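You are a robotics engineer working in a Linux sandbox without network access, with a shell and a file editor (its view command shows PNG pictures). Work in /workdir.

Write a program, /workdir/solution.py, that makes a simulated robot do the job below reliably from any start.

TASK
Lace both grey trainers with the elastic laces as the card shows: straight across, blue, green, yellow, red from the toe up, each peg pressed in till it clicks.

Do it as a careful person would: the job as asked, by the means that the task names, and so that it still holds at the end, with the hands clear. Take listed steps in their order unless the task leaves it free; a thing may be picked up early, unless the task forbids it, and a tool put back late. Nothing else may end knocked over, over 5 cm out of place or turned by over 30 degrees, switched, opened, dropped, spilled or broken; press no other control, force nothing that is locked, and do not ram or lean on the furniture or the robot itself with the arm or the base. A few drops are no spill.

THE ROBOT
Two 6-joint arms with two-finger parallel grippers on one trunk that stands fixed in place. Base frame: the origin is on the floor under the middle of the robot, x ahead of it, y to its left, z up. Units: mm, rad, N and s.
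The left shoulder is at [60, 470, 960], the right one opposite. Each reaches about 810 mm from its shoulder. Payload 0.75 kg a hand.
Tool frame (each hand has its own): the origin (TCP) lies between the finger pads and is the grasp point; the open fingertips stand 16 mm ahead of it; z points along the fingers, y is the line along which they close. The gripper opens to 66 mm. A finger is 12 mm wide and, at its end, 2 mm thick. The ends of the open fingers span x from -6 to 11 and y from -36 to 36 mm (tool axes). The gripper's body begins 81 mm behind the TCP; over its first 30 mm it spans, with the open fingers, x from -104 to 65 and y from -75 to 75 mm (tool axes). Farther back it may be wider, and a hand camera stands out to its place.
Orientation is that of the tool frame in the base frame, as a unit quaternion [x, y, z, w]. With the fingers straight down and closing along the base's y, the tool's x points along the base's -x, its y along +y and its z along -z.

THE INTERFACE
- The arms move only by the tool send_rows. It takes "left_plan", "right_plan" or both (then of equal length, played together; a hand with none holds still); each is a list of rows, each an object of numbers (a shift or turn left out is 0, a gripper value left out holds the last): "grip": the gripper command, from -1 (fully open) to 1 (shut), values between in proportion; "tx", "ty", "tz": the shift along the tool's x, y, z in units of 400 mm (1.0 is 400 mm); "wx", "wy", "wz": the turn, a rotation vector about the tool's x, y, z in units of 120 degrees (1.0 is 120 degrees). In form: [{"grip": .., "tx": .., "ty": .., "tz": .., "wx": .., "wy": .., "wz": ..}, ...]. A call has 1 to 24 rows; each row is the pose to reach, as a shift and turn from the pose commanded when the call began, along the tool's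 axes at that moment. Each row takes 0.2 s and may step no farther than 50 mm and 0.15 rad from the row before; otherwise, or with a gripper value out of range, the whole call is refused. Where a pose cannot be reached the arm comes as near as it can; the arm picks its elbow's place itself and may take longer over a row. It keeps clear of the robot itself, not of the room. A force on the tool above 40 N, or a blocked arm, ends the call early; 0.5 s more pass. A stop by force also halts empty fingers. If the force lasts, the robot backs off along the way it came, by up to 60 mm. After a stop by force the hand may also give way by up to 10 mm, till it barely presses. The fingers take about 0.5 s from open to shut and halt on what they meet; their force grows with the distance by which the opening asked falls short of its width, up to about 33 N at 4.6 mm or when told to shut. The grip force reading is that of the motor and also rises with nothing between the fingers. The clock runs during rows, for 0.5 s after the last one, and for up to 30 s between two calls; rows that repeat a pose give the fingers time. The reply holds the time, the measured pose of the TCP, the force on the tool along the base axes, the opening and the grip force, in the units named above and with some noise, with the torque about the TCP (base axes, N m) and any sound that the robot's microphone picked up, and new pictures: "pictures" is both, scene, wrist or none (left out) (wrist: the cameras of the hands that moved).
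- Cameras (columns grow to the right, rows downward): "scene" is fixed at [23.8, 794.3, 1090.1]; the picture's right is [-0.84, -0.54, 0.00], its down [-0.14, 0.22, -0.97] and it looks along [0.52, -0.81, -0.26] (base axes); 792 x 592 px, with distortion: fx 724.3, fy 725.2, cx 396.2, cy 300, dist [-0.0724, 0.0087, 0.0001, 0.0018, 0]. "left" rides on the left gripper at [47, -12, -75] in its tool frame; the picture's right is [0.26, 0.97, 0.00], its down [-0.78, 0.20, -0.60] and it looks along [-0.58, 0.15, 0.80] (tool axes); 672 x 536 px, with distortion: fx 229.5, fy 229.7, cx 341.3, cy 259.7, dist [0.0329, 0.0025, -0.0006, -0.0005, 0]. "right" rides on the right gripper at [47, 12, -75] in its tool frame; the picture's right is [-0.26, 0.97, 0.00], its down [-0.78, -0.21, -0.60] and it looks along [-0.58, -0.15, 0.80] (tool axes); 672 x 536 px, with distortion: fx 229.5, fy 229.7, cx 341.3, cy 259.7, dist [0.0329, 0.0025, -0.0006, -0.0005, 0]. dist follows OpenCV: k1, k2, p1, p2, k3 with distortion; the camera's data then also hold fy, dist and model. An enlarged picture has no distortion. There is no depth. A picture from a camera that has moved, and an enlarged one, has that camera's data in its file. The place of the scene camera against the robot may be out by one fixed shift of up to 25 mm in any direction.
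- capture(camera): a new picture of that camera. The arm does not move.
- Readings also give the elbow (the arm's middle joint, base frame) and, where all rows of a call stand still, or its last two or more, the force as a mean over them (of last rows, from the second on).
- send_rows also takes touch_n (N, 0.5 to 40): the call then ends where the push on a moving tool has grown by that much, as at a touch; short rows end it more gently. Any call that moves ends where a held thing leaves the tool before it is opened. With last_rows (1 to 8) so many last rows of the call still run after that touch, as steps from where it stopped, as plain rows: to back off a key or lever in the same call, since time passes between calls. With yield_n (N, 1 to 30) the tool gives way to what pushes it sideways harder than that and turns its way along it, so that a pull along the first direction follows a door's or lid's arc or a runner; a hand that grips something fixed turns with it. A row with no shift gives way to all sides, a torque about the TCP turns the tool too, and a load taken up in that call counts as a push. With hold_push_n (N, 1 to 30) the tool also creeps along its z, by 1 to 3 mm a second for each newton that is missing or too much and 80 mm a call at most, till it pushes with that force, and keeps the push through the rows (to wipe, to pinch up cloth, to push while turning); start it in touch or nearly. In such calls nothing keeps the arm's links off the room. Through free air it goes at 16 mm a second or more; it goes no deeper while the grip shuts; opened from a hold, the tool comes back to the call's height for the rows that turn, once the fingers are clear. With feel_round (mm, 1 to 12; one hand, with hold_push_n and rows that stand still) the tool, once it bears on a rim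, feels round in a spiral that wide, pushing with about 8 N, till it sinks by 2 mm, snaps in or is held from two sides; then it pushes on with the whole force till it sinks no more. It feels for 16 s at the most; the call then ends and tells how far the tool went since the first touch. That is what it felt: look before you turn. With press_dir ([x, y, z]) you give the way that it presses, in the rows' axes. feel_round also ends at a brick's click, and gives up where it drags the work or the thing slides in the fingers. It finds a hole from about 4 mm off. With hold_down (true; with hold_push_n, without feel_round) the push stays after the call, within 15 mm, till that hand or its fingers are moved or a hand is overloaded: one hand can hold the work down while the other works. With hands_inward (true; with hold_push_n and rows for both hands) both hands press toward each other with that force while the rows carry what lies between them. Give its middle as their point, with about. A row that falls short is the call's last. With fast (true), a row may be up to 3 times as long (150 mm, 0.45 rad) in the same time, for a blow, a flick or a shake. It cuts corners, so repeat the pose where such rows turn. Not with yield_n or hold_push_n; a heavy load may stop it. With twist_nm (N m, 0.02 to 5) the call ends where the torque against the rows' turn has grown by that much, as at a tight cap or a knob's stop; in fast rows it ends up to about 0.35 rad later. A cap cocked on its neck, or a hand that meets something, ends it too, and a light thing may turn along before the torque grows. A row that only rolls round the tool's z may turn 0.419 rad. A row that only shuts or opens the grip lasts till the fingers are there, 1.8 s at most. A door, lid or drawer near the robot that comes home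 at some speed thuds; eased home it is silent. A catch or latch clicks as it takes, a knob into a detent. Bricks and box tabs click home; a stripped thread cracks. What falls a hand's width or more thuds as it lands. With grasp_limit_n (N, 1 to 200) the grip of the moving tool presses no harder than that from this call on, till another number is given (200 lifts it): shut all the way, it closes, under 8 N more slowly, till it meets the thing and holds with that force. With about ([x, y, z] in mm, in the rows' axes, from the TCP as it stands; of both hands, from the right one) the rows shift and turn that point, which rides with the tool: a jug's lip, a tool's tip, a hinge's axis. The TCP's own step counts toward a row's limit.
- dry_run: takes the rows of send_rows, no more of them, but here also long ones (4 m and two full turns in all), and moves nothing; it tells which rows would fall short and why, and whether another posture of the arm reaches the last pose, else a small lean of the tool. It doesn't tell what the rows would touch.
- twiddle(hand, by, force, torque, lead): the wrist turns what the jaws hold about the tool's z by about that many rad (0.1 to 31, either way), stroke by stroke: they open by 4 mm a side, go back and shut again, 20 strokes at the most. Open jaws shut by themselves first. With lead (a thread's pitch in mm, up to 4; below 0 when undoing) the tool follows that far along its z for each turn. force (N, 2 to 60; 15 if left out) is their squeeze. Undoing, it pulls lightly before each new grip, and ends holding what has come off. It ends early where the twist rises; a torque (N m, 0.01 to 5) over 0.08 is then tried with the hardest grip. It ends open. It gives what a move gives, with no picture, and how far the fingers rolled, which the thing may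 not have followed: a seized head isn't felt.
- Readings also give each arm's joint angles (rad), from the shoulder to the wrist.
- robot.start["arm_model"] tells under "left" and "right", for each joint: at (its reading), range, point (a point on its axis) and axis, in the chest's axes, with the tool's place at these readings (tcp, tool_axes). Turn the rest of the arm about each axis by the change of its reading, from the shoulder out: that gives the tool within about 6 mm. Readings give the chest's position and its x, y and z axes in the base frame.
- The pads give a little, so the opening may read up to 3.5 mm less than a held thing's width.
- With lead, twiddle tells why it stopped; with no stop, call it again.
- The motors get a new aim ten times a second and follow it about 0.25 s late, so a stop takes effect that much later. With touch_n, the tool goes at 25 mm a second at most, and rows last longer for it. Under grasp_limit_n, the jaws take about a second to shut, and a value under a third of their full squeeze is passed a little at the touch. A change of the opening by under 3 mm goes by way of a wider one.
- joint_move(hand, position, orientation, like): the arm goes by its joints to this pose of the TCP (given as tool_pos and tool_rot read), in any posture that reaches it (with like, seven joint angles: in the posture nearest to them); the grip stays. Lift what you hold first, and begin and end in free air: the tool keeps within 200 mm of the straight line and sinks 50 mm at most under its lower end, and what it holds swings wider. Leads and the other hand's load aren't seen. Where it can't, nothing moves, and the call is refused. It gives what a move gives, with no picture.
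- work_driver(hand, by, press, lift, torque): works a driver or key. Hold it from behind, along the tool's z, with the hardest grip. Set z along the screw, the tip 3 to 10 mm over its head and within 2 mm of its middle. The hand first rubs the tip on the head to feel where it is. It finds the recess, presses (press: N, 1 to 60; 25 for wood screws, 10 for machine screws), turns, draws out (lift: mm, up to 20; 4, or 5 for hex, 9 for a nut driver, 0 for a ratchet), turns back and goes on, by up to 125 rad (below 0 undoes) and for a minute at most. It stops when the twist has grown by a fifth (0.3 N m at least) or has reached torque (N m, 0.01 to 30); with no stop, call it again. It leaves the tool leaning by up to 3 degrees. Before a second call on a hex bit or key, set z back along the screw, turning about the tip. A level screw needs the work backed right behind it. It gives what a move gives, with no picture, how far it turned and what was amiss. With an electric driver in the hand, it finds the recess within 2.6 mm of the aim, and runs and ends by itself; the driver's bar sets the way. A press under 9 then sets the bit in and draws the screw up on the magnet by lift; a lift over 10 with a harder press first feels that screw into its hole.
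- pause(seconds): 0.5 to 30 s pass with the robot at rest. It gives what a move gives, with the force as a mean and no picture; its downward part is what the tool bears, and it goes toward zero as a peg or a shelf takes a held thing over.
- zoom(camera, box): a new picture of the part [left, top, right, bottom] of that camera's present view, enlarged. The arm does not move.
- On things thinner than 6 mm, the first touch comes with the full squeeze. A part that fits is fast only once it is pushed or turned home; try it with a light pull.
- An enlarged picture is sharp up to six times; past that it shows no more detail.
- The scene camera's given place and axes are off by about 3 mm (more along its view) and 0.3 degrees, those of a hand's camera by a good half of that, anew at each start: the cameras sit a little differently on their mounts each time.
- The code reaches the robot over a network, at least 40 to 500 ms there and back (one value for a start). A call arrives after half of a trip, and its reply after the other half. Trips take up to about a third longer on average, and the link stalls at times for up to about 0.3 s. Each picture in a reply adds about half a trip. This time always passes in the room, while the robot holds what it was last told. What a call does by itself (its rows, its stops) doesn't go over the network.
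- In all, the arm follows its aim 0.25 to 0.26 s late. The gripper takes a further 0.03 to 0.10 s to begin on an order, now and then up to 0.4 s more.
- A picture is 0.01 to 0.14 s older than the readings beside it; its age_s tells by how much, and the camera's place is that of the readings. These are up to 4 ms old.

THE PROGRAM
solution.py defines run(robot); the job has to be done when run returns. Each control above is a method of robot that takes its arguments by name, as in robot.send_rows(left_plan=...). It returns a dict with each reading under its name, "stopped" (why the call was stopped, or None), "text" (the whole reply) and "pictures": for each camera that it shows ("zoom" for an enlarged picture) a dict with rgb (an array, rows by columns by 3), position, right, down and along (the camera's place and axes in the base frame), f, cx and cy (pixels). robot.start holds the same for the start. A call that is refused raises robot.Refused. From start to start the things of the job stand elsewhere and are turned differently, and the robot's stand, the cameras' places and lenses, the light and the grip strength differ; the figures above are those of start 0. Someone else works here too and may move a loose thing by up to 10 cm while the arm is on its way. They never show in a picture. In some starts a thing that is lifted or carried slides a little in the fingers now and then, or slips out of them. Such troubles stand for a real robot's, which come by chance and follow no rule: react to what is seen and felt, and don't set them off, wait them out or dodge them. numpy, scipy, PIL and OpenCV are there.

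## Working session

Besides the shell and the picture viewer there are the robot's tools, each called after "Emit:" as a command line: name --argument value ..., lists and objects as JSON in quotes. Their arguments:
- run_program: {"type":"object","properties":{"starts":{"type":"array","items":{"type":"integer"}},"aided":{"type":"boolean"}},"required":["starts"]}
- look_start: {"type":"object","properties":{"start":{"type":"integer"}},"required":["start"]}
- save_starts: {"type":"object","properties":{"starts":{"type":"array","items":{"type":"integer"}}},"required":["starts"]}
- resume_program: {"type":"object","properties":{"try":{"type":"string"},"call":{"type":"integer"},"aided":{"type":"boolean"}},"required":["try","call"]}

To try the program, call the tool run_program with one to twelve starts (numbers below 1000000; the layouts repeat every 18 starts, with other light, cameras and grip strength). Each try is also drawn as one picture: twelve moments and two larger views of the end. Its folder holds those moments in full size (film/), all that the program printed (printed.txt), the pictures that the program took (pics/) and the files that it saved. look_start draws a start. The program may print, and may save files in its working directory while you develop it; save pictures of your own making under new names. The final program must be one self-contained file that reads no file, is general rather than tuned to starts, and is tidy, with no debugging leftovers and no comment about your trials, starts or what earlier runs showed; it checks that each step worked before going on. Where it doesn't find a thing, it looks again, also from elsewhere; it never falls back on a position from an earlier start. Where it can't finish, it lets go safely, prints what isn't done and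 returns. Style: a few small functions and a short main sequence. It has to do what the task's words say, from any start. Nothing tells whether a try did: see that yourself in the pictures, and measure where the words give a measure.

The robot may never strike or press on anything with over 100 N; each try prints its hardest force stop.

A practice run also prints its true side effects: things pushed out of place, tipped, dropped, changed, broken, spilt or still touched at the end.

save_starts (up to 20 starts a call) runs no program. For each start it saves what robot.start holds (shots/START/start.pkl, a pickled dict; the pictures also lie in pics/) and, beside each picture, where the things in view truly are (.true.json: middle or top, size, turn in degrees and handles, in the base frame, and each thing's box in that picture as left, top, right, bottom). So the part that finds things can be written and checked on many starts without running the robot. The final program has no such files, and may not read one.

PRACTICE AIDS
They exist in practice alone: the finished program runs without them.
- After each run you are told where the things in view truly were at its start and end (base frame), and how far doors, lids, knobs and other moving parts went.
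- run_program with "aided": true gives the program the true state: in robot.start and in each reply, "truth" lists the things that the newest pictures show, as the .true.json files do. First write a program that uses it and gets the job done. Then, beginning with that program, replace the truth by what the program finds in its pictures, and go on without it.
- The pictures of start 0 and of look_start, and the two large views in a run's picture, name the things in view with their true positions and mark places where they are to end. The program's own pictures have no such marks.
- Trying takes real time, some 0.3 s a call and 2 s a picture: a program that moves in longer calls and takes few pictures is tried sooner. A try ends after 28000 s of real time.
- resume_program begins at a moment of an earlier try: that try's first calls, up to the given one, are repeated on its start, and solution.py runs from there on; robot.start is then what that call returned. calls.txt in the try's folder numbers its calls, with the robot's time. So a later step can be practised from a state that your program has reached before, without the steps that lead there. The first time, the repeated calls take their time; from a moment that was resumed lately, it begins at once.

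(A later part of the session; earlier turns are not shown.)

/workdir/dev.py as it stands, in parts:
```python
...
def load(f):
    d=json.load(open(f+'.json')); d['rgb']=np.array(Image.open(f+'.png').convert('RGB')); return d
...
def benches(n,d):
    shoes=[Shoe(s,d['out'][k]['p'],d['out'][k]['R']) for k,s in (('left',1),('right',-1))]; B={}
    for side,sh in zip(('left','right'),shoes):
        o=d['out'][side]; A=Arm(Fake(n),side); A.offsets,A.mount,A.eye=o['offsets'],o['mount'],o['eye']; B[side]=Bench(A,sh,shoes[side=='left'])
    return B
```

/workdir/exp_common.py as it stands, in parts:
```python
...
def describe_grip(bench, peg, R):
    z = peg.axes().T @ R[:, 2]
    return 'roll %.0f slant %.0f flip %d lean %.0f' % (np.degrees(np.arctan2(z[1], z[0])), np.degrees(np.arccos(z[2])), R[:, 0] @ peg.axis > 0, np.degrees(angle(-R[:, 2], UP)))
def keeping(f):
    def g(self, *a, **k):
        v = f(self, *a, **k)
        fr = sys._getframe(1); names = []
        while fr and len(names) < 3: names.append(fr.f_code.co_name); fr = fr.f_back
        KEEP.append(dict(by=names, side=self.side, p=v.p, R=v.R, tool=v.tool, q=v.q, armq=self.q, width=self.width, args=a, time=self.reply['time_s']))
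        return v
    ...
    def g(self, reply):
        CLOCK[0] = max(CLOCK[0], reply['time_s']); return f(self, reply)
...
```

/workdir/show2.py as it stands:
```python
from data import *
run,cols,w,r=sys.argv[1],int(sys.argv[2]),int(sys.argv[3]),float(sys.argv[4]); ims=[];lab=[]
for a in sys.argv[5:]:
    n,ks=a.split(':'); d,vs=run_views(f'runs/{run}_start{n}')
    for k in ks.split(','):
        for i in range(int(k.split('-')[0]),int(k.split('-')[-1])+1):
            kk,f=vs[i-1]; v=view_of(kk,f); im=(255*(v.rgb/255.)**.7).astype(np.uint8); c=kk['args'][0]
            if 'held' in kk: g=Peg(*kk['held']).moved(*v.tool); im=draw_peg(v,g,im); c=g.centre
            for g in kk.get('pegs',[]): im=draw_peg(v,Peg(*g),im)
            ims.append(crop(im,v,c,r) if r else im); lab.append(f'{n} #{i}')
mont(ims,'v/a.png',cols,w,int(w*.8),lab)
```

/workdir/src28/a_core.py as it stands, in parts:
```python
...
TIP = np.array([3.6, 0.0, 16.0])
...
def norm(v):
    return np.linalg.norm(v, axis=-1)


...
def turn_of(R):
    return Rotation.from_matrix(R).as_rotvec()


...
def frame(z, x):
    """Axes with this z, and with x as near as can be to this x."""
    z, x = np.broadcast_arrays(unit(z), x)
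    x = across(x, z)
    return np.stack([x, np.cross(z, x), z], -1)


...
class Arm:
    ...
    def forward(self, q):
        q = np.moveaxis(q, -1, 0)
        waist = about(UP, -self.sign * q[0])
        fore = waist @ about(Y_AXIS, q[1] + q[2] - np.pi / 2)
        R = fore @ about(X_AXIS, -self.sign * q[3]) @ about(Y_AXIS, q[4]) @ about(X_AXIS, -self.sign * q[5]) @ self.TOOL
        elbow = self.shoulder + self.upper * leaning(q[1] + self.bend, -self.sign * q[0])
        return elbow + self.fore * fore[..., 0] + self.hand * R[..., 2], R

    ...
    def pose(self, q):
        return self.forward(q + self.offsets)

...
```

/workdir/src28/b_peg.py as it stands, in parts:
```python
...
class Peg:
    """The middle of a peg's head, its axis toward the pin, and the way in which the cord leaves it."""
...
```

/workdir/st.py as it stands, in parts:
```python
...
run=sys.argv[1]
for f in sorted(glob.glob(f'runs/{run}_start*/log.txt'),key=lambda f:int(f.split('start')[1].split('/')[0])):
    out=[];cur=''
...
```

View /workdir/v/a.png

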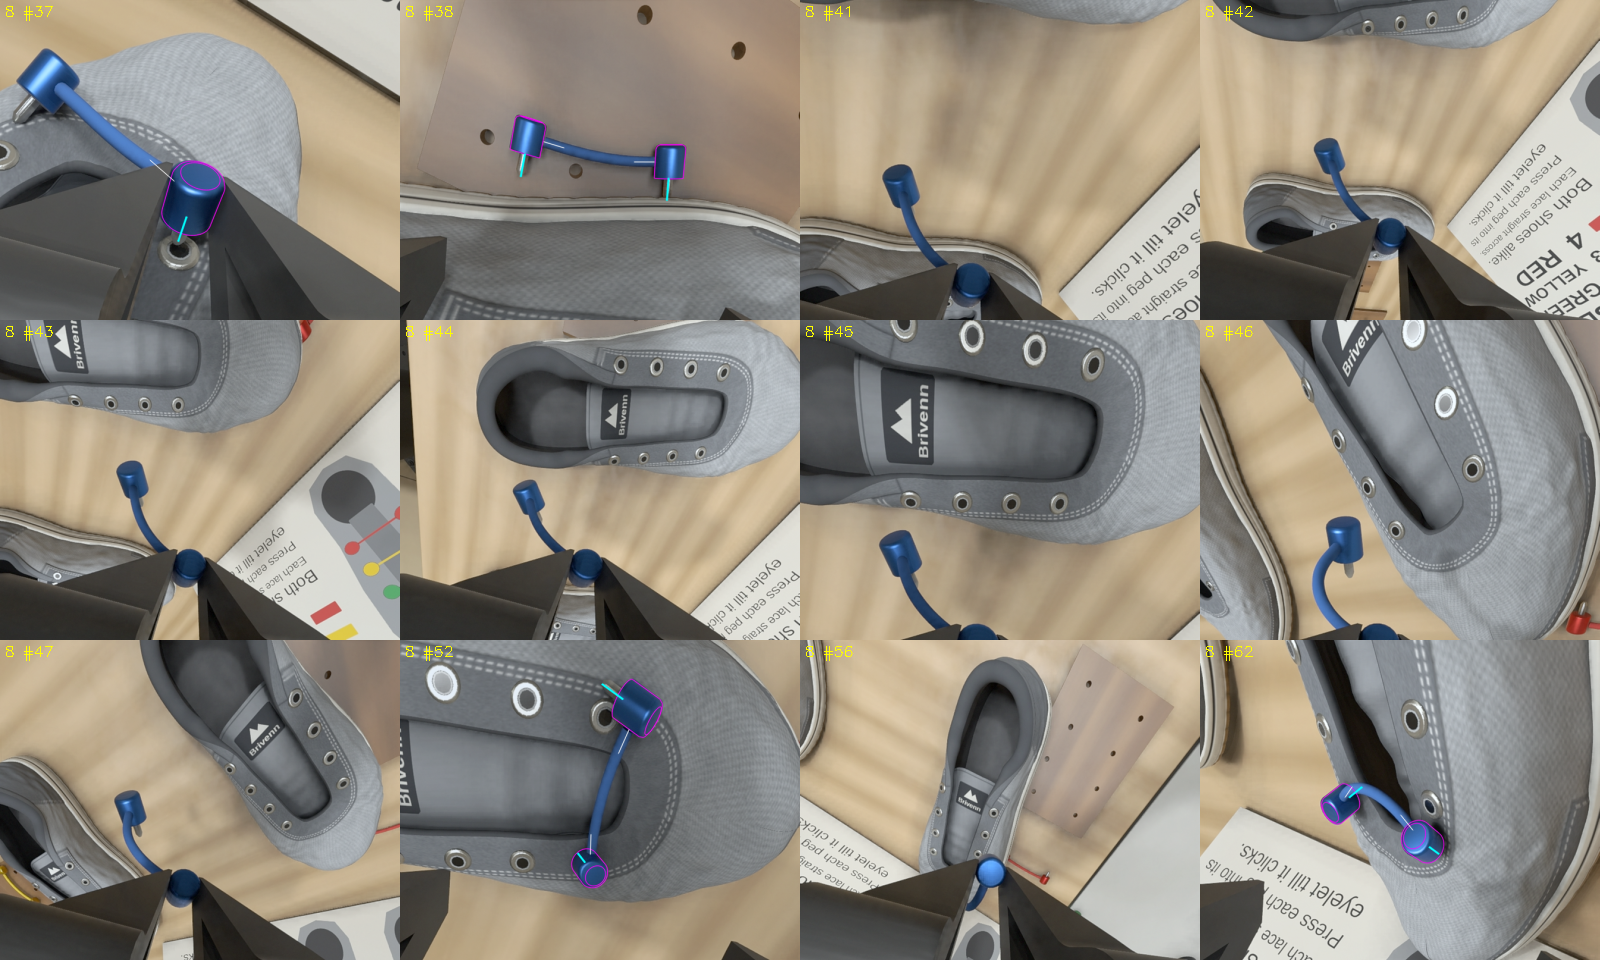

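```bash
cd /workdir && cat dev.py data.py | head -60; cat > t60.py <<'E'
from dev import *
for n,i in ((0,44),(3,95),(8,37),(14,118)):
    d=pickle.load(open(f'runs/028_start{n}/log.pkl','rb'))
    B=benches(n,d)
    ms=[m for m in d['moves'] if m[0]==i]
    b=B[ms[0][1]] if isinstance(B,dict) else B[0 if ms[0][1]=='left' else 1]
    A=b.arm; up=ms[0][6]
    k=d['views'][i-1]; held=Peg(*k['held'])
    print('start',n,ms[0][1],'held',held.centre,held.axis)
    for m in ms:
        p,R=A.pose(m[3]); F=frame(up,R[:,2]); tip=p+R@TIP
        if m is ms[0]: t0=tip; R0=R
        print(m[2],(tip-t0)@F,np.degrees(turn_of(R@R0.T)@F),np.array(m[5])@F, np.round(norm(turn_of(A.forward(m[4])[1].T@A.forward(m[3])[1])),3), norm(A.forward(m[4])[0]-A.forward(m[3])[0]).round(1))
E
python t60.py
```

```text
import pickle,sys,glob,json,os
exec(open('/workdir/src/a_core.py').read()); [exec(open(f).read(),globals()) for f in sorted(glob.glob('/workdir/src/*.py'))[1:]]
from mont import mont
np.set_printoptions(suppress=True,linewidth=200,precision=2)
class Fake:
    def send_rows(s,**k): return s.start
    def __init__(s,n): s.start=pickle.load(open(f'/workdir/shots/{n}/start.pkl','rb'))
def draw_peg(view,peg,im=None,col=(255,0,255)):
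    im=view.rgb.copy() if im is None else im
    F=frame(peg.axis,peg.cord); P=lambda X:(view.pixels(peg.centre+np.array(X)@F.T)*16).astype(np.int32)
    X=np.vstack([np.c_[r*CIRCLE,np.full(48,z)] for r,z in ((4.2,-6),(5.26,-5.56),(5.7,-4.5),(5.7,5.8))])
    cv2.polylines(im,[P(np.c_[4.2*CIRCLE,np.full(48,-6)])],True,col,1,cv2.LINE_AA,4)
    cv2.polylines(im,[cv2.convexHull(P(X))],True,col,1,cv2.LINE_AA,4)
    cv2.polylines(im,[P([[0,0,6],[0,0,14]])],False,(0,255,255),2,cv2.LINE_AA,4)
    cv2.polylines(im,[P([[6,0,0],[14,0,0]])],False,(255,255,255),1,cv2.LINE_AA,4)
    return im
def crop(im,view,c,r=22):
    u=view.pixels(c); h=int(r*view.f/((c-view.p)@view.R[:,2]))
    return cv2.getRectSubPix(im,(int(2.5*h),2*h),(float(u[0]),float(u[1])))
from PIL import Image
def load(f):
    d=json.load(open(f+'.json')); d['rgb']=np.array(Image.open(f+'.png').convert('RGB')); return d
_z,_n=Arm.zoom,Arm.note
exec(open('/workdir/exp_common.py').read()); Arm.zoom,Arm.note=_z,_n; np.set_printoptions(precision=2)
def benches(n,d):
    shoes=[Shoe(s,d['out'][k]['p'],d['out'][k]['R']) for k,s in (('left',1),('right',-1))]; B={}
    for side,sh in zip(('left','right'),shoes):
        o=d['out'][side]; A=Arm(Fake(n),side); A.offsets,A.mount,A.eye=o['offsets'],o['mount'],o['eye']; B[side]=Bench(A,sh,shoes[side=='left'])
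    return B
from dev import *
def run_views(run):
    d=pickle.load(open(f'{run}/log.pkl','rb'))
    files=[f[:-4] for f in sorted(glob.glob(f'{run}/pics/*.png'),key=lambda f:int(os.path.basename(f).split('_')[0])) if not os.path.basename(f).startswith('000')][2:]
    out=[]
    for k,f in zip(d['views'],files):
        out.append((k,f))
    return d,out
def view_of(k,f):
    v=View(load(f)); v.p,v.R,v.tool,v.q,v.width=k['p'],k['R'],k['tool'],k['q'],k['width']; return v
start 0 left held [ 2.86  0.13 12.41] [-0.97  0.    0.22]
0 [0. 0. 0.] [0. 0. 0.] [-3.9   6.81  2.97] 0.018 8.1
0 [ 0.28 -0.09 -0.6 ] [-0.12 -0.14 -0.07] [-1.94 -1.38  4.7 ] 0.007 3.8
2 [-0.13  0.25 -0.39] [-0.53 -0.43  0.02] [ 3.19 -5.56  4.55] 0.01 4.5
5 [ 0.19  0.62 -1.43] [-0.22  0.06  0.14] [-1.15  0.94  6.83] 0.012 7.3
8 [-0.14  0.57 -4.16] [-0.08  0.15  0.14] [-0.83  1.82  9.72] 0.02 13.2
11 [-0.04  0.43 -4.5 ] [0.22 0.14 0.06] [-4.33  3.   15.82] 0.03 21.7
14 [-0.04  0.42 -4.5 ] [0.45 0.14 0.01] [-3.39  1.51 19.85] 0.042 30.0
17 [-0.12  0.48 -4.68] [0.55 0.23 0.01] [-2.84 -1.09 22.87] 0.053 37.0
start 3 left held [-4.38  0.02  9.14] [-0.47 -0.    0.88]
0 [0. 0. 0.] [0. 0. 0.] [-0.22 -0.95  5.95] 0.008 6.3
0 [ 0.12 -0.16 -0.13] [ 0.04 -0.08  0.07] [-4.99  1.5   6.95] 0.008 7.1
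2 [ 0.31 -0.01 -0.08] [ 0.03 -0.12  0.36] [-7.26  3.07  7.64] 0.011 8.9
5 [ 0.4   0.2  -0.57] [-0.3  -0.14  0.44] [ 5.32 -2.52 11.53] 0.022 13.8
8 [ 1.   -0.05 -1.03] [-0.24 -0.46  0.26] [ 3.36 -1.9  14.73] 0.038 19.1
11 [ 0.86 -0.08 -1.01] [-0.16 -0.39  0.17] [ 2.76 -2.13 14.82] 0.045 24.3
14 [ 0.4   0.23 -1.16] [-0.39 -0.45  0.36] [ 6.58 -3.36 19.84] 0.064 31.5
17 [ 0.39  0.25 -1.24] [-0.3  -0.49  0.36] [-0.43 -0.41 19.88] 0.074 36.6
start 8 left held [ 3.64  0.01 13.8 ] [-0.98  0.    0.22]
0 [0. 0. 0.] [0. 0. 0.] [-0.14 -0.43  2.84] 0.016 5.9
0 [ 0.08  0.09 -0.74] [ 0.22 -0.32 -0.05] [ 1.57 -4.51  2.8 ] 0.012 5.3
2 [ 0.06  0.38 -2.53] [-0.03 -0.22 -0.05] [  3.28 -11.48   5.65] 0.006 6.0
5 [ 0.09  0.4  -3.67] [ 0.2  -0.12 -0.02] [0.64 3.12 8.03] 0.014 9.2
8 [-0.1   0.58 -6.  ] [ 0.38 -0.01 -0.11] [  3.24 -12.22  11.39] 0.023 14.7
11 [ 0.01  0.46 -6.27] [ 0.87 -0.05 -0.15] [-0.92  2.77 15.67] 0.031 22.5
14 [ 0.07  0.23 -6.37] [ 1.46 -0.1  -0.17] [ 0.34 -5.92 20.86] 0.043 30.1
17 [-0.51  0.61 -6.62] [ 0.95  0.28 -0.29] [-0.3  -2.13 22.73] 0.055 38.3
start 14 left held [ 3.48 -0.05 14.64] [-0.98  0.    0.21]
0 [0. 0. 0.] [0. 0. 0.] [ 1.21 -3.99  3.62] 0.01 6.8
0 [-0.23  0.33 -0.45] [-0.39 -0.01  0.16] [ 3.  -1.9  4.9] 0.006 2.7
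2 [-0.25  0.12 -0.84] [-0.08  0.37  0.14] [0.29 1.63 6.12] 0.011 4.9
5 [-0.58  0.32 -2.24] [-0.03  0.5   0.14] [ 2.22 -3.44  8.1 ] 0.022 8.0
8 [-0.01 -0.   -5.14] [0.4  0.82 0.05] [ 0.44 -1.94 15.  ] 0.036 16.3
11 [-0.45  0.81 -5.24] [0.55 0.5  0.04] [ 4.05 -7.67 15.38] 0.049 17.9
14 [-0.22  1.11 -5.46] [0.62 0.74 0.23] [ 3.25 -0.19 21.45] 0.069 32.5
17 [-0.5   0.91 -5.59] [0.89 0.49 0.06] [ 2.97 -4.18 26.65] 0.085 38.6
```

```bash
cd /workdir && cat > t61.py <<'E'
from dev import *
import re,collections
rows=[]
for run in sys.argv[1:]:
  for f in sorted(glob.glob(f'runs/{run}_start*/log.txt')):
    n=int(f.split('start')[1].split('/')[0]); d=pickle.load(open(f.replace('.txt','.pkl'),'rb'))
    L=open(f).read().split('\n'); last=None
    for j,l in enumerate(L):
        w=l.split()
        if len(w)>2 and w[2]=='seat':
            i=int(w[1][1:]); held=Peg(*d['views'][i-1]['held']); nx=L[j+1].split()
            ok=nx[2]=='press' and nx[-1]=='True'
            force=nx[3] if nx[2]=='press' else nx[2]
            h=re.findall(r'([-\d.]+)\]\]',L[j+1])
            rows.append((n,i,int(w[3]),np.degrees(np.arctan2(-held.axis[0],held.axis[2])),held.centre,' '.join(w[4:]),ok,force,h and float(h[0])))
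print(len(rows),sum(r[6] for r in rows))
for lo in range(-80,130,10):
    R=[r for r in rows if lo<=r[3]<lo+10]
    if R: print(lo,len(R),sum(r[6] for r in R),collections.Counter(r[7] for r in R if r[6]))
for r in rows:
    if not r[6]: print(r[0],'#%d'%r[1],'k',r[2],'slant %.0f'%r[3],r[4],r[5],r[7],r[8])
E
python t61.py 028
```

```text
207 166
-70 8 3 Counter({'8': 2, '0': 1})
-50 5 3 Counter({'11': 2, '8': 1})
-40 4 2 Counter({'8': 2})
-30 7 3 Counter({'11': 2, '8': 1})
-20 9 7 Counter({'8': 3, '14': 2, '5': 1, '11': 1})
0 1 0 Counter()
20 2 1 Counter({'8': 1})
30 1 1 Counter({'11': 1})
40 8 7 Counter({'8': 4, '11': 3})
50 60 55 Counter({'8': 34, '11': 18, '5': 3})
60 67 56 Counter({'8': 35, '11': 16, '5': 4, '14': 1})
70 32 25 Counter({'8': 18, '11': 5, '5': 1, '14': 1})
80 2 2 Counter({'11': 1, '8': 1})
0 #44 k 1 slant 77 [ 2.86  0.13 12.41] [8. 6.] 0.3 REFUSED []
0 #162 k 0 slant 68 [-1.87  0.04 13.2 ] [9. 0.] 0.3 8 8.2
11 #49 k 1 slant 79 [ 0.67 -0.14 14.89] [9. 6.] 0.3 17 -2.8
14 #118 k 7 slant 78 [ 3.48 -0.05 14.64] [19. 0.] 0.3 REFUSED []
14 #132 k 6 slant 55 [ 4.64  0.1  13.21] [0. 0.] 0.3 0 15.2
14 #134 k 6 slant 57 [ 5.78  0.01 11.92] [10. 0.] 1.3 0 16.1
14 #136 k 6 slant 68 [ 6.24 -0.05 11.65] [10. 0.] -1.0 0 15.1
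14 #138 k 6 slant 79 [ 7.13 -0.05 12.22] [19. 6.] 2.2 0 13.8
14 #146 k 6 slant -46 [ 5.81  0.05 15.9 ] [19. 0.] 0.3 0 12.4
14 #148 k 6 slant -63 [ 4.8   0.04 15.15] [19. 0.] 1.3 0 12.4
14 #150 k 6 slant -63 [ 4.35 -0.01 14.96] [28. 0.] -1.0 0 12.6
14 #152 k 6 slant -63 [ 4.47 -0.01 15.05] [28. 0.] 2.2 0 12.5
14 #172 k 6 slant 58 [ 3.64  0.   14.71] [0. 0.] 0.3 0 12.7
14 #174 k 6 slant 66 [ 3.96  0.01 14.15] [0. 0.] 1.3 0 13.3
14 #176 k 6 slant 67 [ 4.02 -0.02 14.36] [0. 0.] -1.0 0 13.0
14 #178 k 6 slant 75 [ 4.1  -0.02 14.47] [0. 0.] 2.2 0 12.7
14 #183 k 6 slant -42 [ 5.98  0.01 14.79] [10. 0.] 0.3 8 9.6
14 #185 k 6 slant -68 [ 5.27  0.02 14.23] [10. 0.] 1.3 8 9.3
14 #191 k 6 slant 1 [ 6.73 -0.14 15.94] [10. 0.] 0.3 17 1.3
14 #196 k 6 slant -19 [ 6.26  0.09 15.95] [-10. 0.] 0.3 0 7.6
14 #198 k 6 slant -20 [ 6.82  0.05 15.31] [-10. 0.] 1.3 17 4.6
14 #200 k 6 slant -24 [ 6.18  0.09 13.62] [-20. 0.] -1.0 17 5.7
14 #202 k 6 slant -29 [ 5.98  0.05 12.66] [-20. 0.] 2.2 8 7.9
14 #226 k 0 slant -24 [ 5.61 -0.06 16.2 ] [0. 0.] 0.3 17 2.4
14 #228 k 0 slant -29 [ 1.92 -0.06 13.3 ] [0. 0.] 1.3 8 8.5
14 #230 k 0 slant -32 [ 2.   -0.13 12.96] [0. 0.] -1.0 8 8.6
14 #232 k 0 slant -32 [ 2.27 -0.11 12.64] [9. 0.] 2.2 8 8.2
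14 #237 k 0 slant 56 [ 2.13  0.07 13.07] [-9. 0.] 0.3 17 -1.4
17 #43 k 0 slant 74 [ 5.89  0.17 13.28] [-19. 0.] 0.3 17 2.6
17 #58 k 0 slant -62 [ 4.36  0.   14.28] [-19. 0.] 0.3 17 -4.3
17 #67 k 0 slant 61 [ 2.89  0.02 13.85] [38. 0.] 0.3 17 -2.8
17 #72 k 0 slant 49 [ 4.64 -0.25 13.46] [9. 0.] 0.3 8 7.5
17 #114 k 4 slant 60 [ 2.58 -0.   14.04] [0. 0.] 0.3 17 3.5
3 #74 k 3 slant 61 [-2.18 -0.08 13.21] [10. 0.] 0.3 8 10.1
3 #95 k 3 slant 28 [-4.38  0.02  9.14] [0. 0.] 0.3 REFUSED []
3 #99 k 3 slant 67 [ 5.52 -0.11 15.46] [-10. 6.] 0.3 8 8.7
3 #126 k 4 slant 66 [ 0.12  0.07 12.78] [0. 0.] 0.3 8 7.8
3 #132 k 5 slant 66 [ 1.28 -0.02 14.24] [19. 0.] 0.3 8 7.5
4 #55 k 0 slant 67 [-0.89  0.17 12.36] [-19. 0.] 0.3 8 8.0
7 #154 k 6 slant 69 [-2.94 -0.12 12.53] [-10. 6.] 0.3 17 0.6
8 #37 k 1 slant 77 [ 3.64  0.01 13.8 ] [19. 0.] 0.3 REFUSED []
```

```bash
cd /workdir && awk '$1>=1175' runs/028_start10/log.txt | cut -c1-260 | head -70; echo; awk '$1>=120 && $1<=420' runs/028_start0/log.txt | cut -c1-260 | head -70
```

```text
1180 #129   shoe [[1, 2, 3, 4, 5, 6, 7], [1, 3, 4, 5, 6]] [0.1 0.3] -0.1 [0.1 0.1 0.7 0.4 0.1 0.  0.4 0.1 0.5 1.3 0.2 0.7]
1180 #129  see red ['(-37 32 14|-0.2 -0.3 -0.9|0.2 -0.9 0.3)', '(-36 -33 12|-0.1 0.4 -0.9|0.2 0.9 0.3)'] 3
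1180 #129   seated 6 True [-0.1  0.3 -0.3] 4.0
1180 #129   seated 7 True [ 0.6 -0.1 -0.1] 11.0
1180 #129 LACE left red 1
1271 #148 REFUSED row 1 steps farther than a row can; nothing moved
1273 #148  FAILED the arm was stopped
1358 #166 REFUSED row 1 steps farther than a row can; nothing moved
1359 #166  FAILED the arm was stopped
1447 #184 REFUSED row 1 steps farther than a row can; nothing moved
1449 #184  FAILED the arm was stopped
1537 #203 REFUSED row 1 steps farther than a row can; nothing moved
1538 #203  FAILED the arm was stopped
1620 #221 REFUSED row 1 steps farther than a row can; nothing moved
1622 #221  FAILED the arm was stopped
1712 #240 STOP ['stopped in row 7 (right hand): the force on the tool passed its limit at 40 N (the readings are from after the stop); the commanded pose is now the me'] [-0.3  0.9  1.  -0.6  0.8  1.1]
1712 #240  FAILED the arm was stopped
1799 #260  see red [] 2
1823 #264  see red ['(-96 -100 -73|-0.8 -0.6 -0.0|-0.6 0.8 -0.1)', '(-144 -49 -73|-0.7 -0.7 -0.0|0.7 -0.7 -0.1)'] 2
1823 #264   plan 0 4.3 67.9 roll -90 slant 95 flip 1 lean 8
1823 #264   plan 0 0.8 1000.0 roll 70 slant 105 flip 0 lean 19
1823 #264   plan 5 4.3 1.5 roll -90 slant 95 flip 1 lean 8
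1823 #264   plan 5 0.8 3.7 roll 70 slant 105 flip 0 lean 19
1823 #264  take 7 False roll 70 slant 105 flip 0 lean 19 right
1832 #265   track [-0.4  0.2 -0. ] 7
1841 #265   at [-0.6  0.5 -1. ] 0 width 10.9
1842 #266   held [ 3.2 -0.  14.2] was [ 4.2 14.8] [119. 105.   7.] 1 10.9 
1842 #266  lay (-62 168 -58|-0.9 -0.5 -0.0|0.5 -0.9 -0.0)
1873 #268  see red ['(-55 170 -59|-0.9 -0.5 -0.1|0.5 -0.9 -0.1)', '(-22 109 -60|-0.9 -0.5 -0.1|-0.5 0.9 -0.1)'] 2
1873 #268   plan 0 0.6 1000.0 roll 70 slant 95 flip 0 lean 15
1873 #268   plan 0 0.9 1.4 roll -80 slant 55 flip 0 lean 32
1873 #268  take 7 True roll -80 slant 55 flip 0 lean 32 right
1880 #269   track [-0.  -0.   0.3] 10
1886 #269   at [ 0.  -0.4 -0.6] 0 width 10.5
1895 #270   shoe [[0, 1, 2, 3, 4, 5, 7]] [ 0.3 -0.2] 0.1 [1.1 1.2 0.1 1.  0.7 1.  0.2]
1895 #270   shoe [[2, 3, 4, 5, 7]] [-0.1  0. ] -0.2 [0.4 0.3 0.4 0.2 0.1]
1895 #271   held [ 2.2  0.  14.7] was [ 2.9 14.9] [54. 55.  1.] 1 10.5 
1917 #272   held [ 2.2  0.  14.8] was [ 2.2 14.7] [61. 54.  3.] 0 10.5 
1917 #272   shoe [[0, 1, 2, 3, 5, 6, 7]] [0.5 0. ] 0.2 [0.7 0.5 0.5 0.4 0.4 3.2 0.2]
1917 #272   seat 7 [19.  0.] 0.3
1929 #272   press 11 [[-0.1 -0.1 11.9] 1 [0.1 -1.1 8.1] [0.1 0.5 5.6] [-0.3 0.5 4.5] [-0.4 0.5 4.3] [-0.5 0.8 2.8] [-0.8 -0.3 -2.2]] [ 2. 11. 10.] True
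1942 #274   shoe [[1, 2, 3, 4, 5, 6, 7], [0, 2, 3, 5, 6, 7]] [-1.2 -0.8] 0.2 [0.1 0.3 0.4 0.6 0.1 0.1 0.7 0.5 0.5 0.2 0.5 0.4 0.6]
1942 #274  see red ['(-36 -33 12|-0.1 0.4 -0.9|0.3 0.9 0.4)', '(-23 35 13|-0.7 -0.0 -0.7|-0.1 -1.0 0.2)'] 4
1942 #274   seated 7 True [ 0.3 -0.2  0.4] 8.0
1942 #274   plan 0 0.0 0.3 roll 50 slant 65 flip 0 lean 50
1942 #274  take 6 True roll 50 slant 65 flip 0 lean 50 right
1953 #275   track [-0.1  0.9  1. ] 15
1959 #275   at [ 0.1 -0.1 -0.5] 0 width 10.5
1963 #276   held [ 1.8  0.  14.3] was [ 2.8 14.6] [68. 65.  2.] 1 10.5 
1963 #276   shoe [[1, 2, 3, 5]] [0.8 1.2] 0.5 [0.1 0.2 0.2 0.5]
1963 #276   seat 6 [-10.   0.] 0.3
1982 #276   press 14 [[-0.1 -1.1 11.1] 5 [-0.0 -1.3 8.4] [0.9 -1.9 7.1] [1.2 -1.8 6.9] [0.7 -1.7 6.6] [0.3 -1.5 6.7] [-1.6 0.6 2.9] [-1.5 0.6 -1.2]] [-4.  3. 15.] True
1996 #278   shoe [[1, 2, 3, 4, 5, 6, 7], [2, 3, 4, 5, 6]] [-1.2 -0.8] -0.5 [0.3 0.2 0.3 0.3 0.1 0.6 0.5 0.2 0.2 0.9 0.4 0.2]
1996 #278  see red ['(-37 32 13|-0.2 -0.4 -0.9|-0.1 -0.9 0.4)', '(-36 -33 11|-0.1 0.3 -0.9|0.3 0.9 0.3)'] 2
1996 #278   seated 6 True [-0.  -0.3  0.1] 2.0
1996 #278   seated 7 True [-0.4 -0.3  0.8] 13.0
1996 #278 LACE right red 1
2007 #280   shoe [[0, 1, 2, 3, 4], [0, 1, 2, 3, 4, 5]] [-0.1  0.4] 0.0 [0.4 0.1 0.2 0.4 0.5 0.4 0.3 0.1 0.8 0.4 0.7]
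2007 #280  see blue ['(39 25 -1|-0.4 -0.0 -0.9|0.5 -0.8 -0.2)', '(39 -26 -1|-0.4 0.0 -0.9|0.1 1.0 0.0)'] 6
2007 #280   seated 0 True [-0.1  0.5  0.3] 5.0
2007 #280   seated 1 True [ 0.  -0.   0.3] 6.0
2007 #280 LACE left blue 1

161 #35 calibrated left 9 0.11 [521.9 -39.3 818.6]
172 #37  see blue ['(-85 201 -72|1.0 -0.3 0.1|0.3 1.0 -0.0)', '(-67 254 -73|0.9 -0.3 0.1|-0.3 -0.9 -0.1)'] 4
172 #37   plan 0 10.6 9.9 roll 80 slant 85 flip 1 lean 10
172 #37   plan 5 9.3 3.9 roll 80 slant 95 flip 0 lean 3
172 #37   plan 11 0.0 1.5 roll -103 slant 99 flip 1 lean 16
172 #37   plan 11 0.0 0.5 roll 103 slant 94 flip 0 lean 20
172 #37  take 1 cord roll 103 slant 94 flip 0 lean 20 left
178 #38   track [-0.7  0.3  0.1] 16
184 #38   at [-0.3  0.5 -0.4] 0 width 2.0
185 #38  lay (1 257 -71|0.5 0.9 -0.0|0.9 -0.5 -0.0)
210 #40  see blue ['(3 258 -72|0.5 0.9 -0.0|0.9 -0.5 -0.1)', '(51 230 -73|0.5 0.9 -0.0|-0.9 0.5 -0.0)'] 3
210 #40   plan 0 0.9 0.9 roll 80 slant 75 flip 0 lean 13
210 #40   plan 0 0.9 1000.0 roll -80 slant 85 flip 0 lean 8
210 #40  take 1 True roll 80 slant 75 flip 0 lean 13 left
215 #41   track [-0.1  0.  -0. ] 5
220 #41   at [-0.4 -0.9  0.3] 0 width 10.6
226 #42   shoe [[0, 1, 2, 3, 4, 5, 6]] [-0.1  0.1] -0.0 [0.1 0.  0.  0.  0.  0.  0. ]
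226 #42   shoe [[0, 1, 2, 3, 4, 5, 6]] [-0.  0.] -0.0 [0.1 0.  0.  0.  0.  0.  0. ]
226 #43   held [ 2.6  0.1 13. ] was [ 3.2 13.7] [75. 75.  0.] 1 10.6 
245 #44   held [ 2.9  0.1 12.4] was [ 2.6 13. ] [77. 75.  1.] 1 10.6 
245 #44   shoe [[1]] [-0.  -0.1] -0.0 [0.]
245 #44   seat 1 [8. 6.] 0.3
257 #44 REFUSED row 1 steps farther than a row can; nothing moved
258 #44  FAILED the arm was stopped
258 #44  lay (88 199 -71|0.9 0.5 -0.0|0.5 -0.9 -0.0)
290 #46  see blue ['(96 202 -73|0.9 0.4 0.2|0.4 -0.9 0.0)', '(115 149 -73|0.9 0.3 0.2|-0.3 1.0 0.0)'] 2
290 #46   plan 0 1.8 0.9 roll 90 slant 75 flip 0 lean 26
290 #46   plan 0 1.2 1000.0 roll -90 slant 85 flip 1 lean 16
290 #46  take 1 True roll 90 slant 75 flip 0 lean 26 left
294 #47   track [-0.3 -0.1 -0.3] 8
303 #47   at [ 0.1 -1.  -0.6] 2 width 10.5
322 #53  FAILED the shoe was not found
322 #53  lay (88 199 -71|0.9 0.5 -0.0|0.5 -0.9 -0.0)
344 #55  see blue ['(95 201 -73|0.9 0.4 0.1|0.4 -0.9 -0.1)', '(119 150 -74|0.9 0.4 0.2|-0.4 0.9 -0.0)'] 2
344 #55   plan 0 5.5 0.9 roll 80 slant 75 flip 0 lean 22
344 #55   plan 0 1.3 1000.0 roll -90 slant 85 flip 1 lean 14
344 #55   plan 5 0.9 3.9 roll 80 slant 95 flip 1 lean 5
344 #55   plan 5 1.3 4.9 roll -90 slant 85 flip 1 lean 14
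344 #55  take 1 True roll 80 slant 75 flip 0 lean 22 left
348 #56   track [ 0.2 -0.2  0.1] 7
355 #56   at [-0.4 -0.7 -0.8] 2 width 10.2
373 #62  FAILED the shoe was not found
373 #62  lay (88 199 -71|0.9 0.5 -0.0|0.5 -0.9 -0.0)
396 #64  see blue ['(91 200 -73|0.9 0.5 0.1|0.5 -0.9 0.0)', '(117 151 -74|0.9 0.5 0.1|-0.5 0.9 0.0)'] 2
396 #64   plan 0 3.0 4.0 roll 90 slant 65 flip 1 lean 33
396 #64   plan 0 1.6 1000.0 roll -90 slant 85 flip 1 lean 13
396 #64   plan 5 1.2 3.9 roll 90 slant 95 flip 1 lean 3
396 #64   plan 5 1.6 4.9 roll -90 slant 85 flip 1 lean 13
396 #64  take 1 True roll 90 slant 65 flip 1 lean 33 left
404 #65   track [ 0.2 -0.3 -0.1] 12
413 #65   at [ 1.   2.3 -1.2] 5 width 10.3
```

```bash
cd /workdir && python show2.py 028 4 400 0 0:48-53 10:146-148,239-240,259 && ls runs/028_start0 && cat runs/028_start0/printed.txt | tail -20
```

```text
calls.txt
film
film.png
log.pkl
log.txt
pics
printed.txt
solution.py
time cap
cpu 57
```

View /workdir/v/a.png

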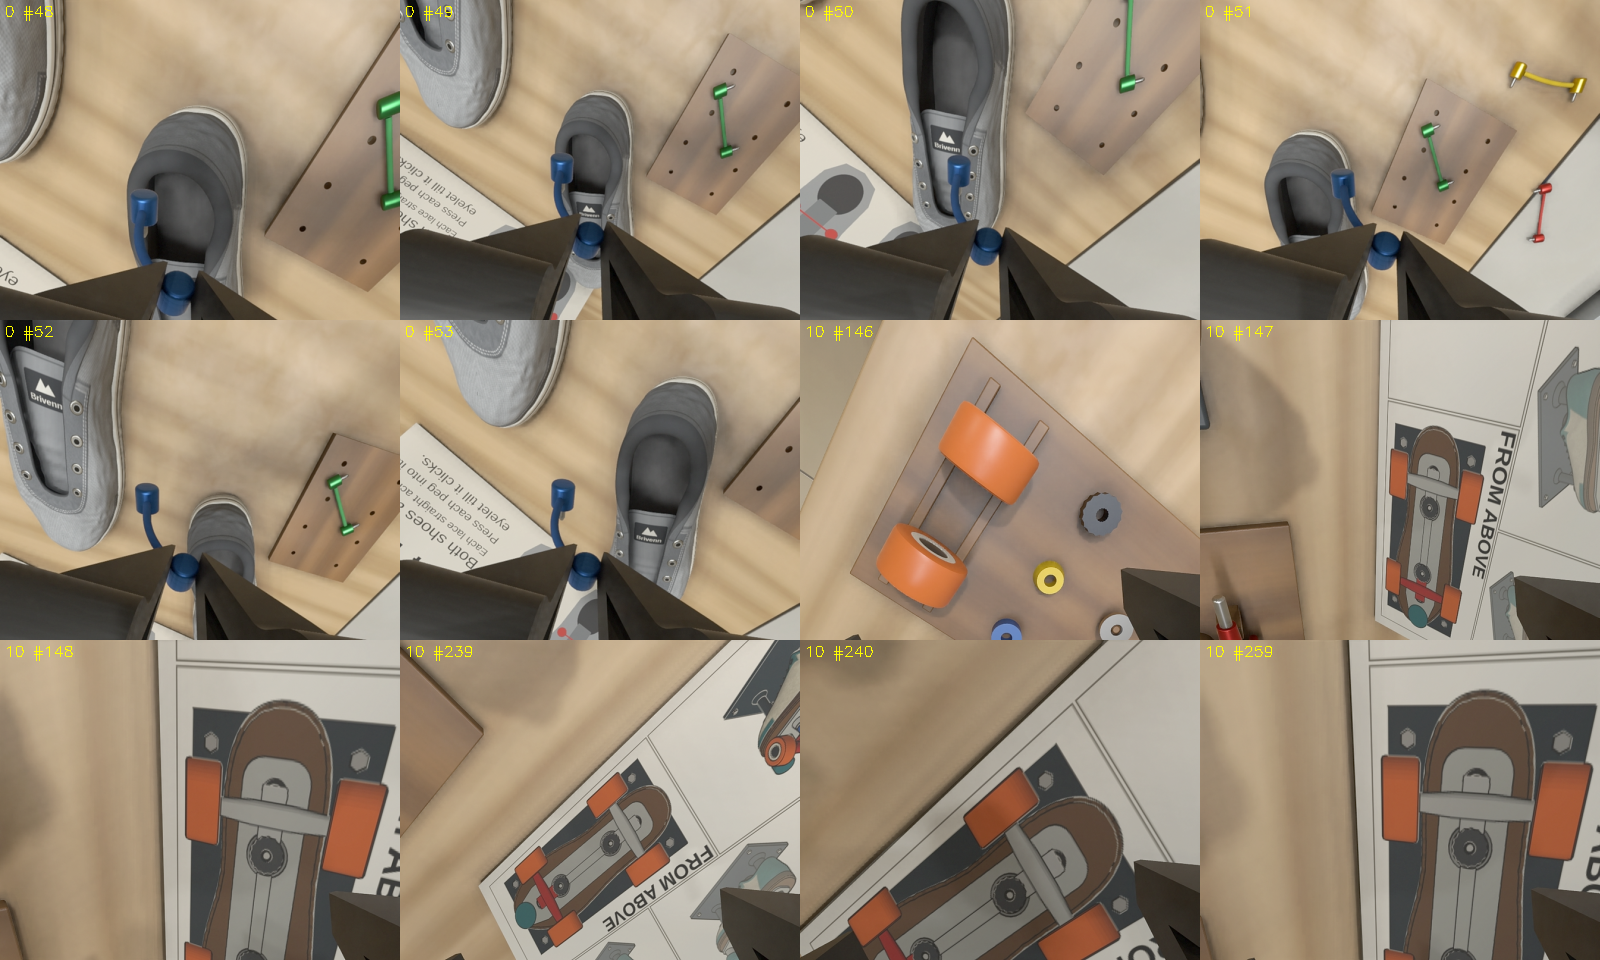

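View /workdir/runs/028_start0/film.png

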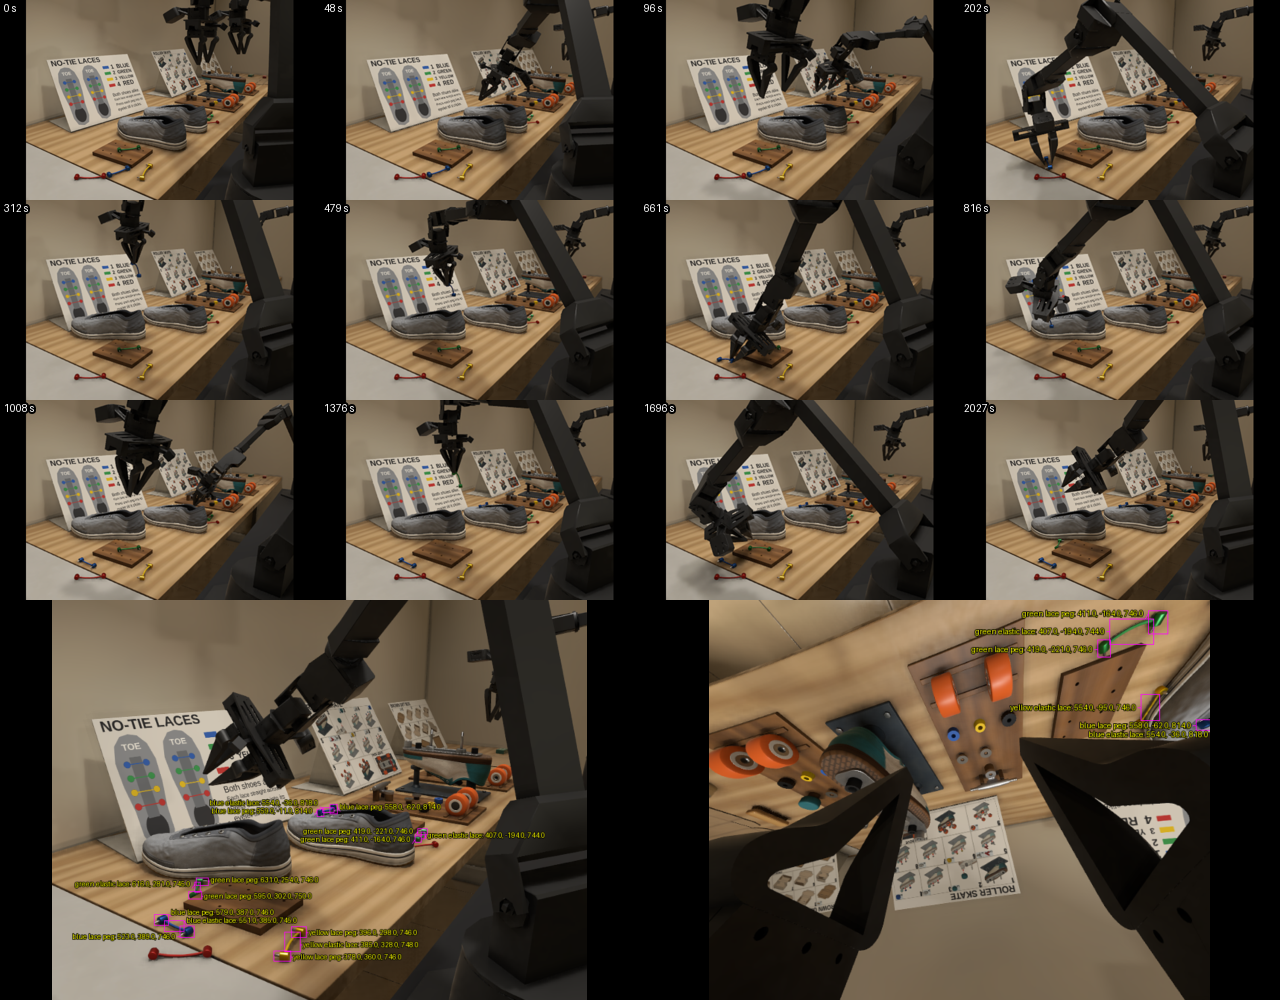

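```bash
cd /workdir
cat > t62.py <<'E'
from dev import *
P={}
for n in range(18):
    fs=[f for f in sorted(glob.glob(f'runs/02[5-8]_start{n}/log.pkl'))]
    if not fs: continue
    f=fs[-1]; d=pickle.load(open(f,'rb')); o=d['out']; mid=(o['left']['p']+o['right']['p'])/2
    seen=set(); out=[]
    for l in open(f.replace('.pkl','.txt')):
        w=l.split()
        if len(w)>3 and w[2]=='see':
            k=d['views'][int(w[1][1:])-1]
            if len(k.get('pegs',[]))==2 and (k['side'],w[3]) not in seen:
                c=np.mean([g[0] for g in k['pegs']],0)
                if c[2]<790: seen.add((k['side'],w[3])); out.append('%s%s(%.0f,%.0f)'%(k['side'][0],w[3][0].upper(),*(c-mid)[:2]))
    print(n,mid[:2].round(),'gap %.0f'%norm(o['left']['p']-o['right']['p']),' '.join(out))
E
python t62.py; sed -n 1,247p src/b_peg.py | grep -n "^def \|^class "
```

```text
0 [518.  58.] gap 158 lB(-69,307) rB(-51,-186) lG(-21,205)
1 [443.  -7.] gap 191 lB(-24,343) rB(-28,-221) lG(42,342) rG(162,-163) lY(-67,324) rY(11,-228) lR(-137,227) rR(-81,-251)
2 [469.  -4.] gap 185 lB(-48,344) rB(75,-183) lG(14,428) rG(128,-225) lY(-146,229) rY(10,-164) lR(-30,308) rR(-153,-224)
3 [428.  52.] gap 175 lB(144,284) rB(-179,-185) lG(10,286) rG(62,-333) lY(-154,254) rY(-13,-233) lR(-100,458) rR(2,-305)
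4 [436.  13.] gap 198 lB(-137,211) rB(-35,-276) lG(41,423) rG(-76,-178) lY(-86,301) rY(53,-251) lR(26,314) rR(-80,-316)
5 [416. 106.] gap 180 lB(-45,364) rB(-15,-244) lG(10,268) rG(19,-165) lY(-132,278)
6 [517.   9.] gap 165 lB(-62,363) rB(7,-345) lG(128,256) rG(-127,-210) lY(-121,265) rY(-50,-231)
7 [425. 144.] gap 151 lB(-137,212) rB(-12,-336) lG(-4,262) rG(-137,-199) lY(-147,293) rY(-39,-213) lR(-107,413) rR(-187,-327)
8 [488.  -7.] gap 176 lB(-184,322) rB(29,-274) lG(152,341) rG(-114,-191) lY(-153,329)
9 [425.  -5.] gap 191 lB(-100,347) rB(-113,-226) lG(60,295) rG(-186,-226) lY(162,274) rY(-46,-234) lR(-36,226) rR(-6,-381)
10 [472.  -4.] gap 194 lB(156,253) rB(-94,-325) lG(-12,320) rG(-134,-201) lY(-154,296) rY(-49,-216) lR(199,227) rR(-99,-15)
11 [438.  58.] gap 180 lB(-66,342) rB(-60,-196) lG(-1,338) rG(-126,-225) lY(133,258) rY(-38,-262) lR(-88,283) rR(-174,-164)
12 [489. 107.] gap 164 lB(-69,327) rB(-64,-134) lG(-16,377) rG(-137,-182) lY(-4,242)
13 [481.  63.] gap 167 lB(60,174) rB(-87,-250) lG(101,229) rG(118,-274) lY(-129,315) rY(-27,-232) lR(47,327) rR(-172,-211)
14 [481.   7.] gap 177 lB(100,237) rB(-105,-139) lG(-6,278) rG(-141,-206) lY(-214,279) rY(-27,-222) lR(-78,284) rR(-157,-342)
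15 [415. -46.] gap 185 lB(26,237) rB(-46,-293) lG(71,350) rG(-125,-232) lY(-130,267) rY(-24,-239) lR(-16,338) rR(-130,-225)
16 [422. -49.] gap 174 lB(-57,360) rB(-52,-145) lG(113,224) rG(-128,-206) lY(-120,304) rY(-4,-225) lR(-20,378) rR(88,-165)
17 [465.   0.] gap 209 lB(164,282) rB(77,-343) lG(42,214) rG(-133,-206) lY(-95,317) rY(-4,-248) lR(-49,326) rR(-82,-211)
12:def sample(img, uv):
19:def tint(view, colour):
36:def disc(radius):
40:def solid(view, colour, scale):
45:def cords(view, colour, scale):
51:def behind_fingers(view, X):
61:class Peg:
84:class Patch:
139:def refine(patches, peg, prior=None):
153:def fit_peg(views, colour, centre, floor):
173:def head_places(views, colour, X, reach, heights):
188:def cord_piece(views, colour, peg):
199:def track_peg(view, colour, peg):
209:def pitched(view, colour, peg):
230:def held_peg(view, colour, guess):
```

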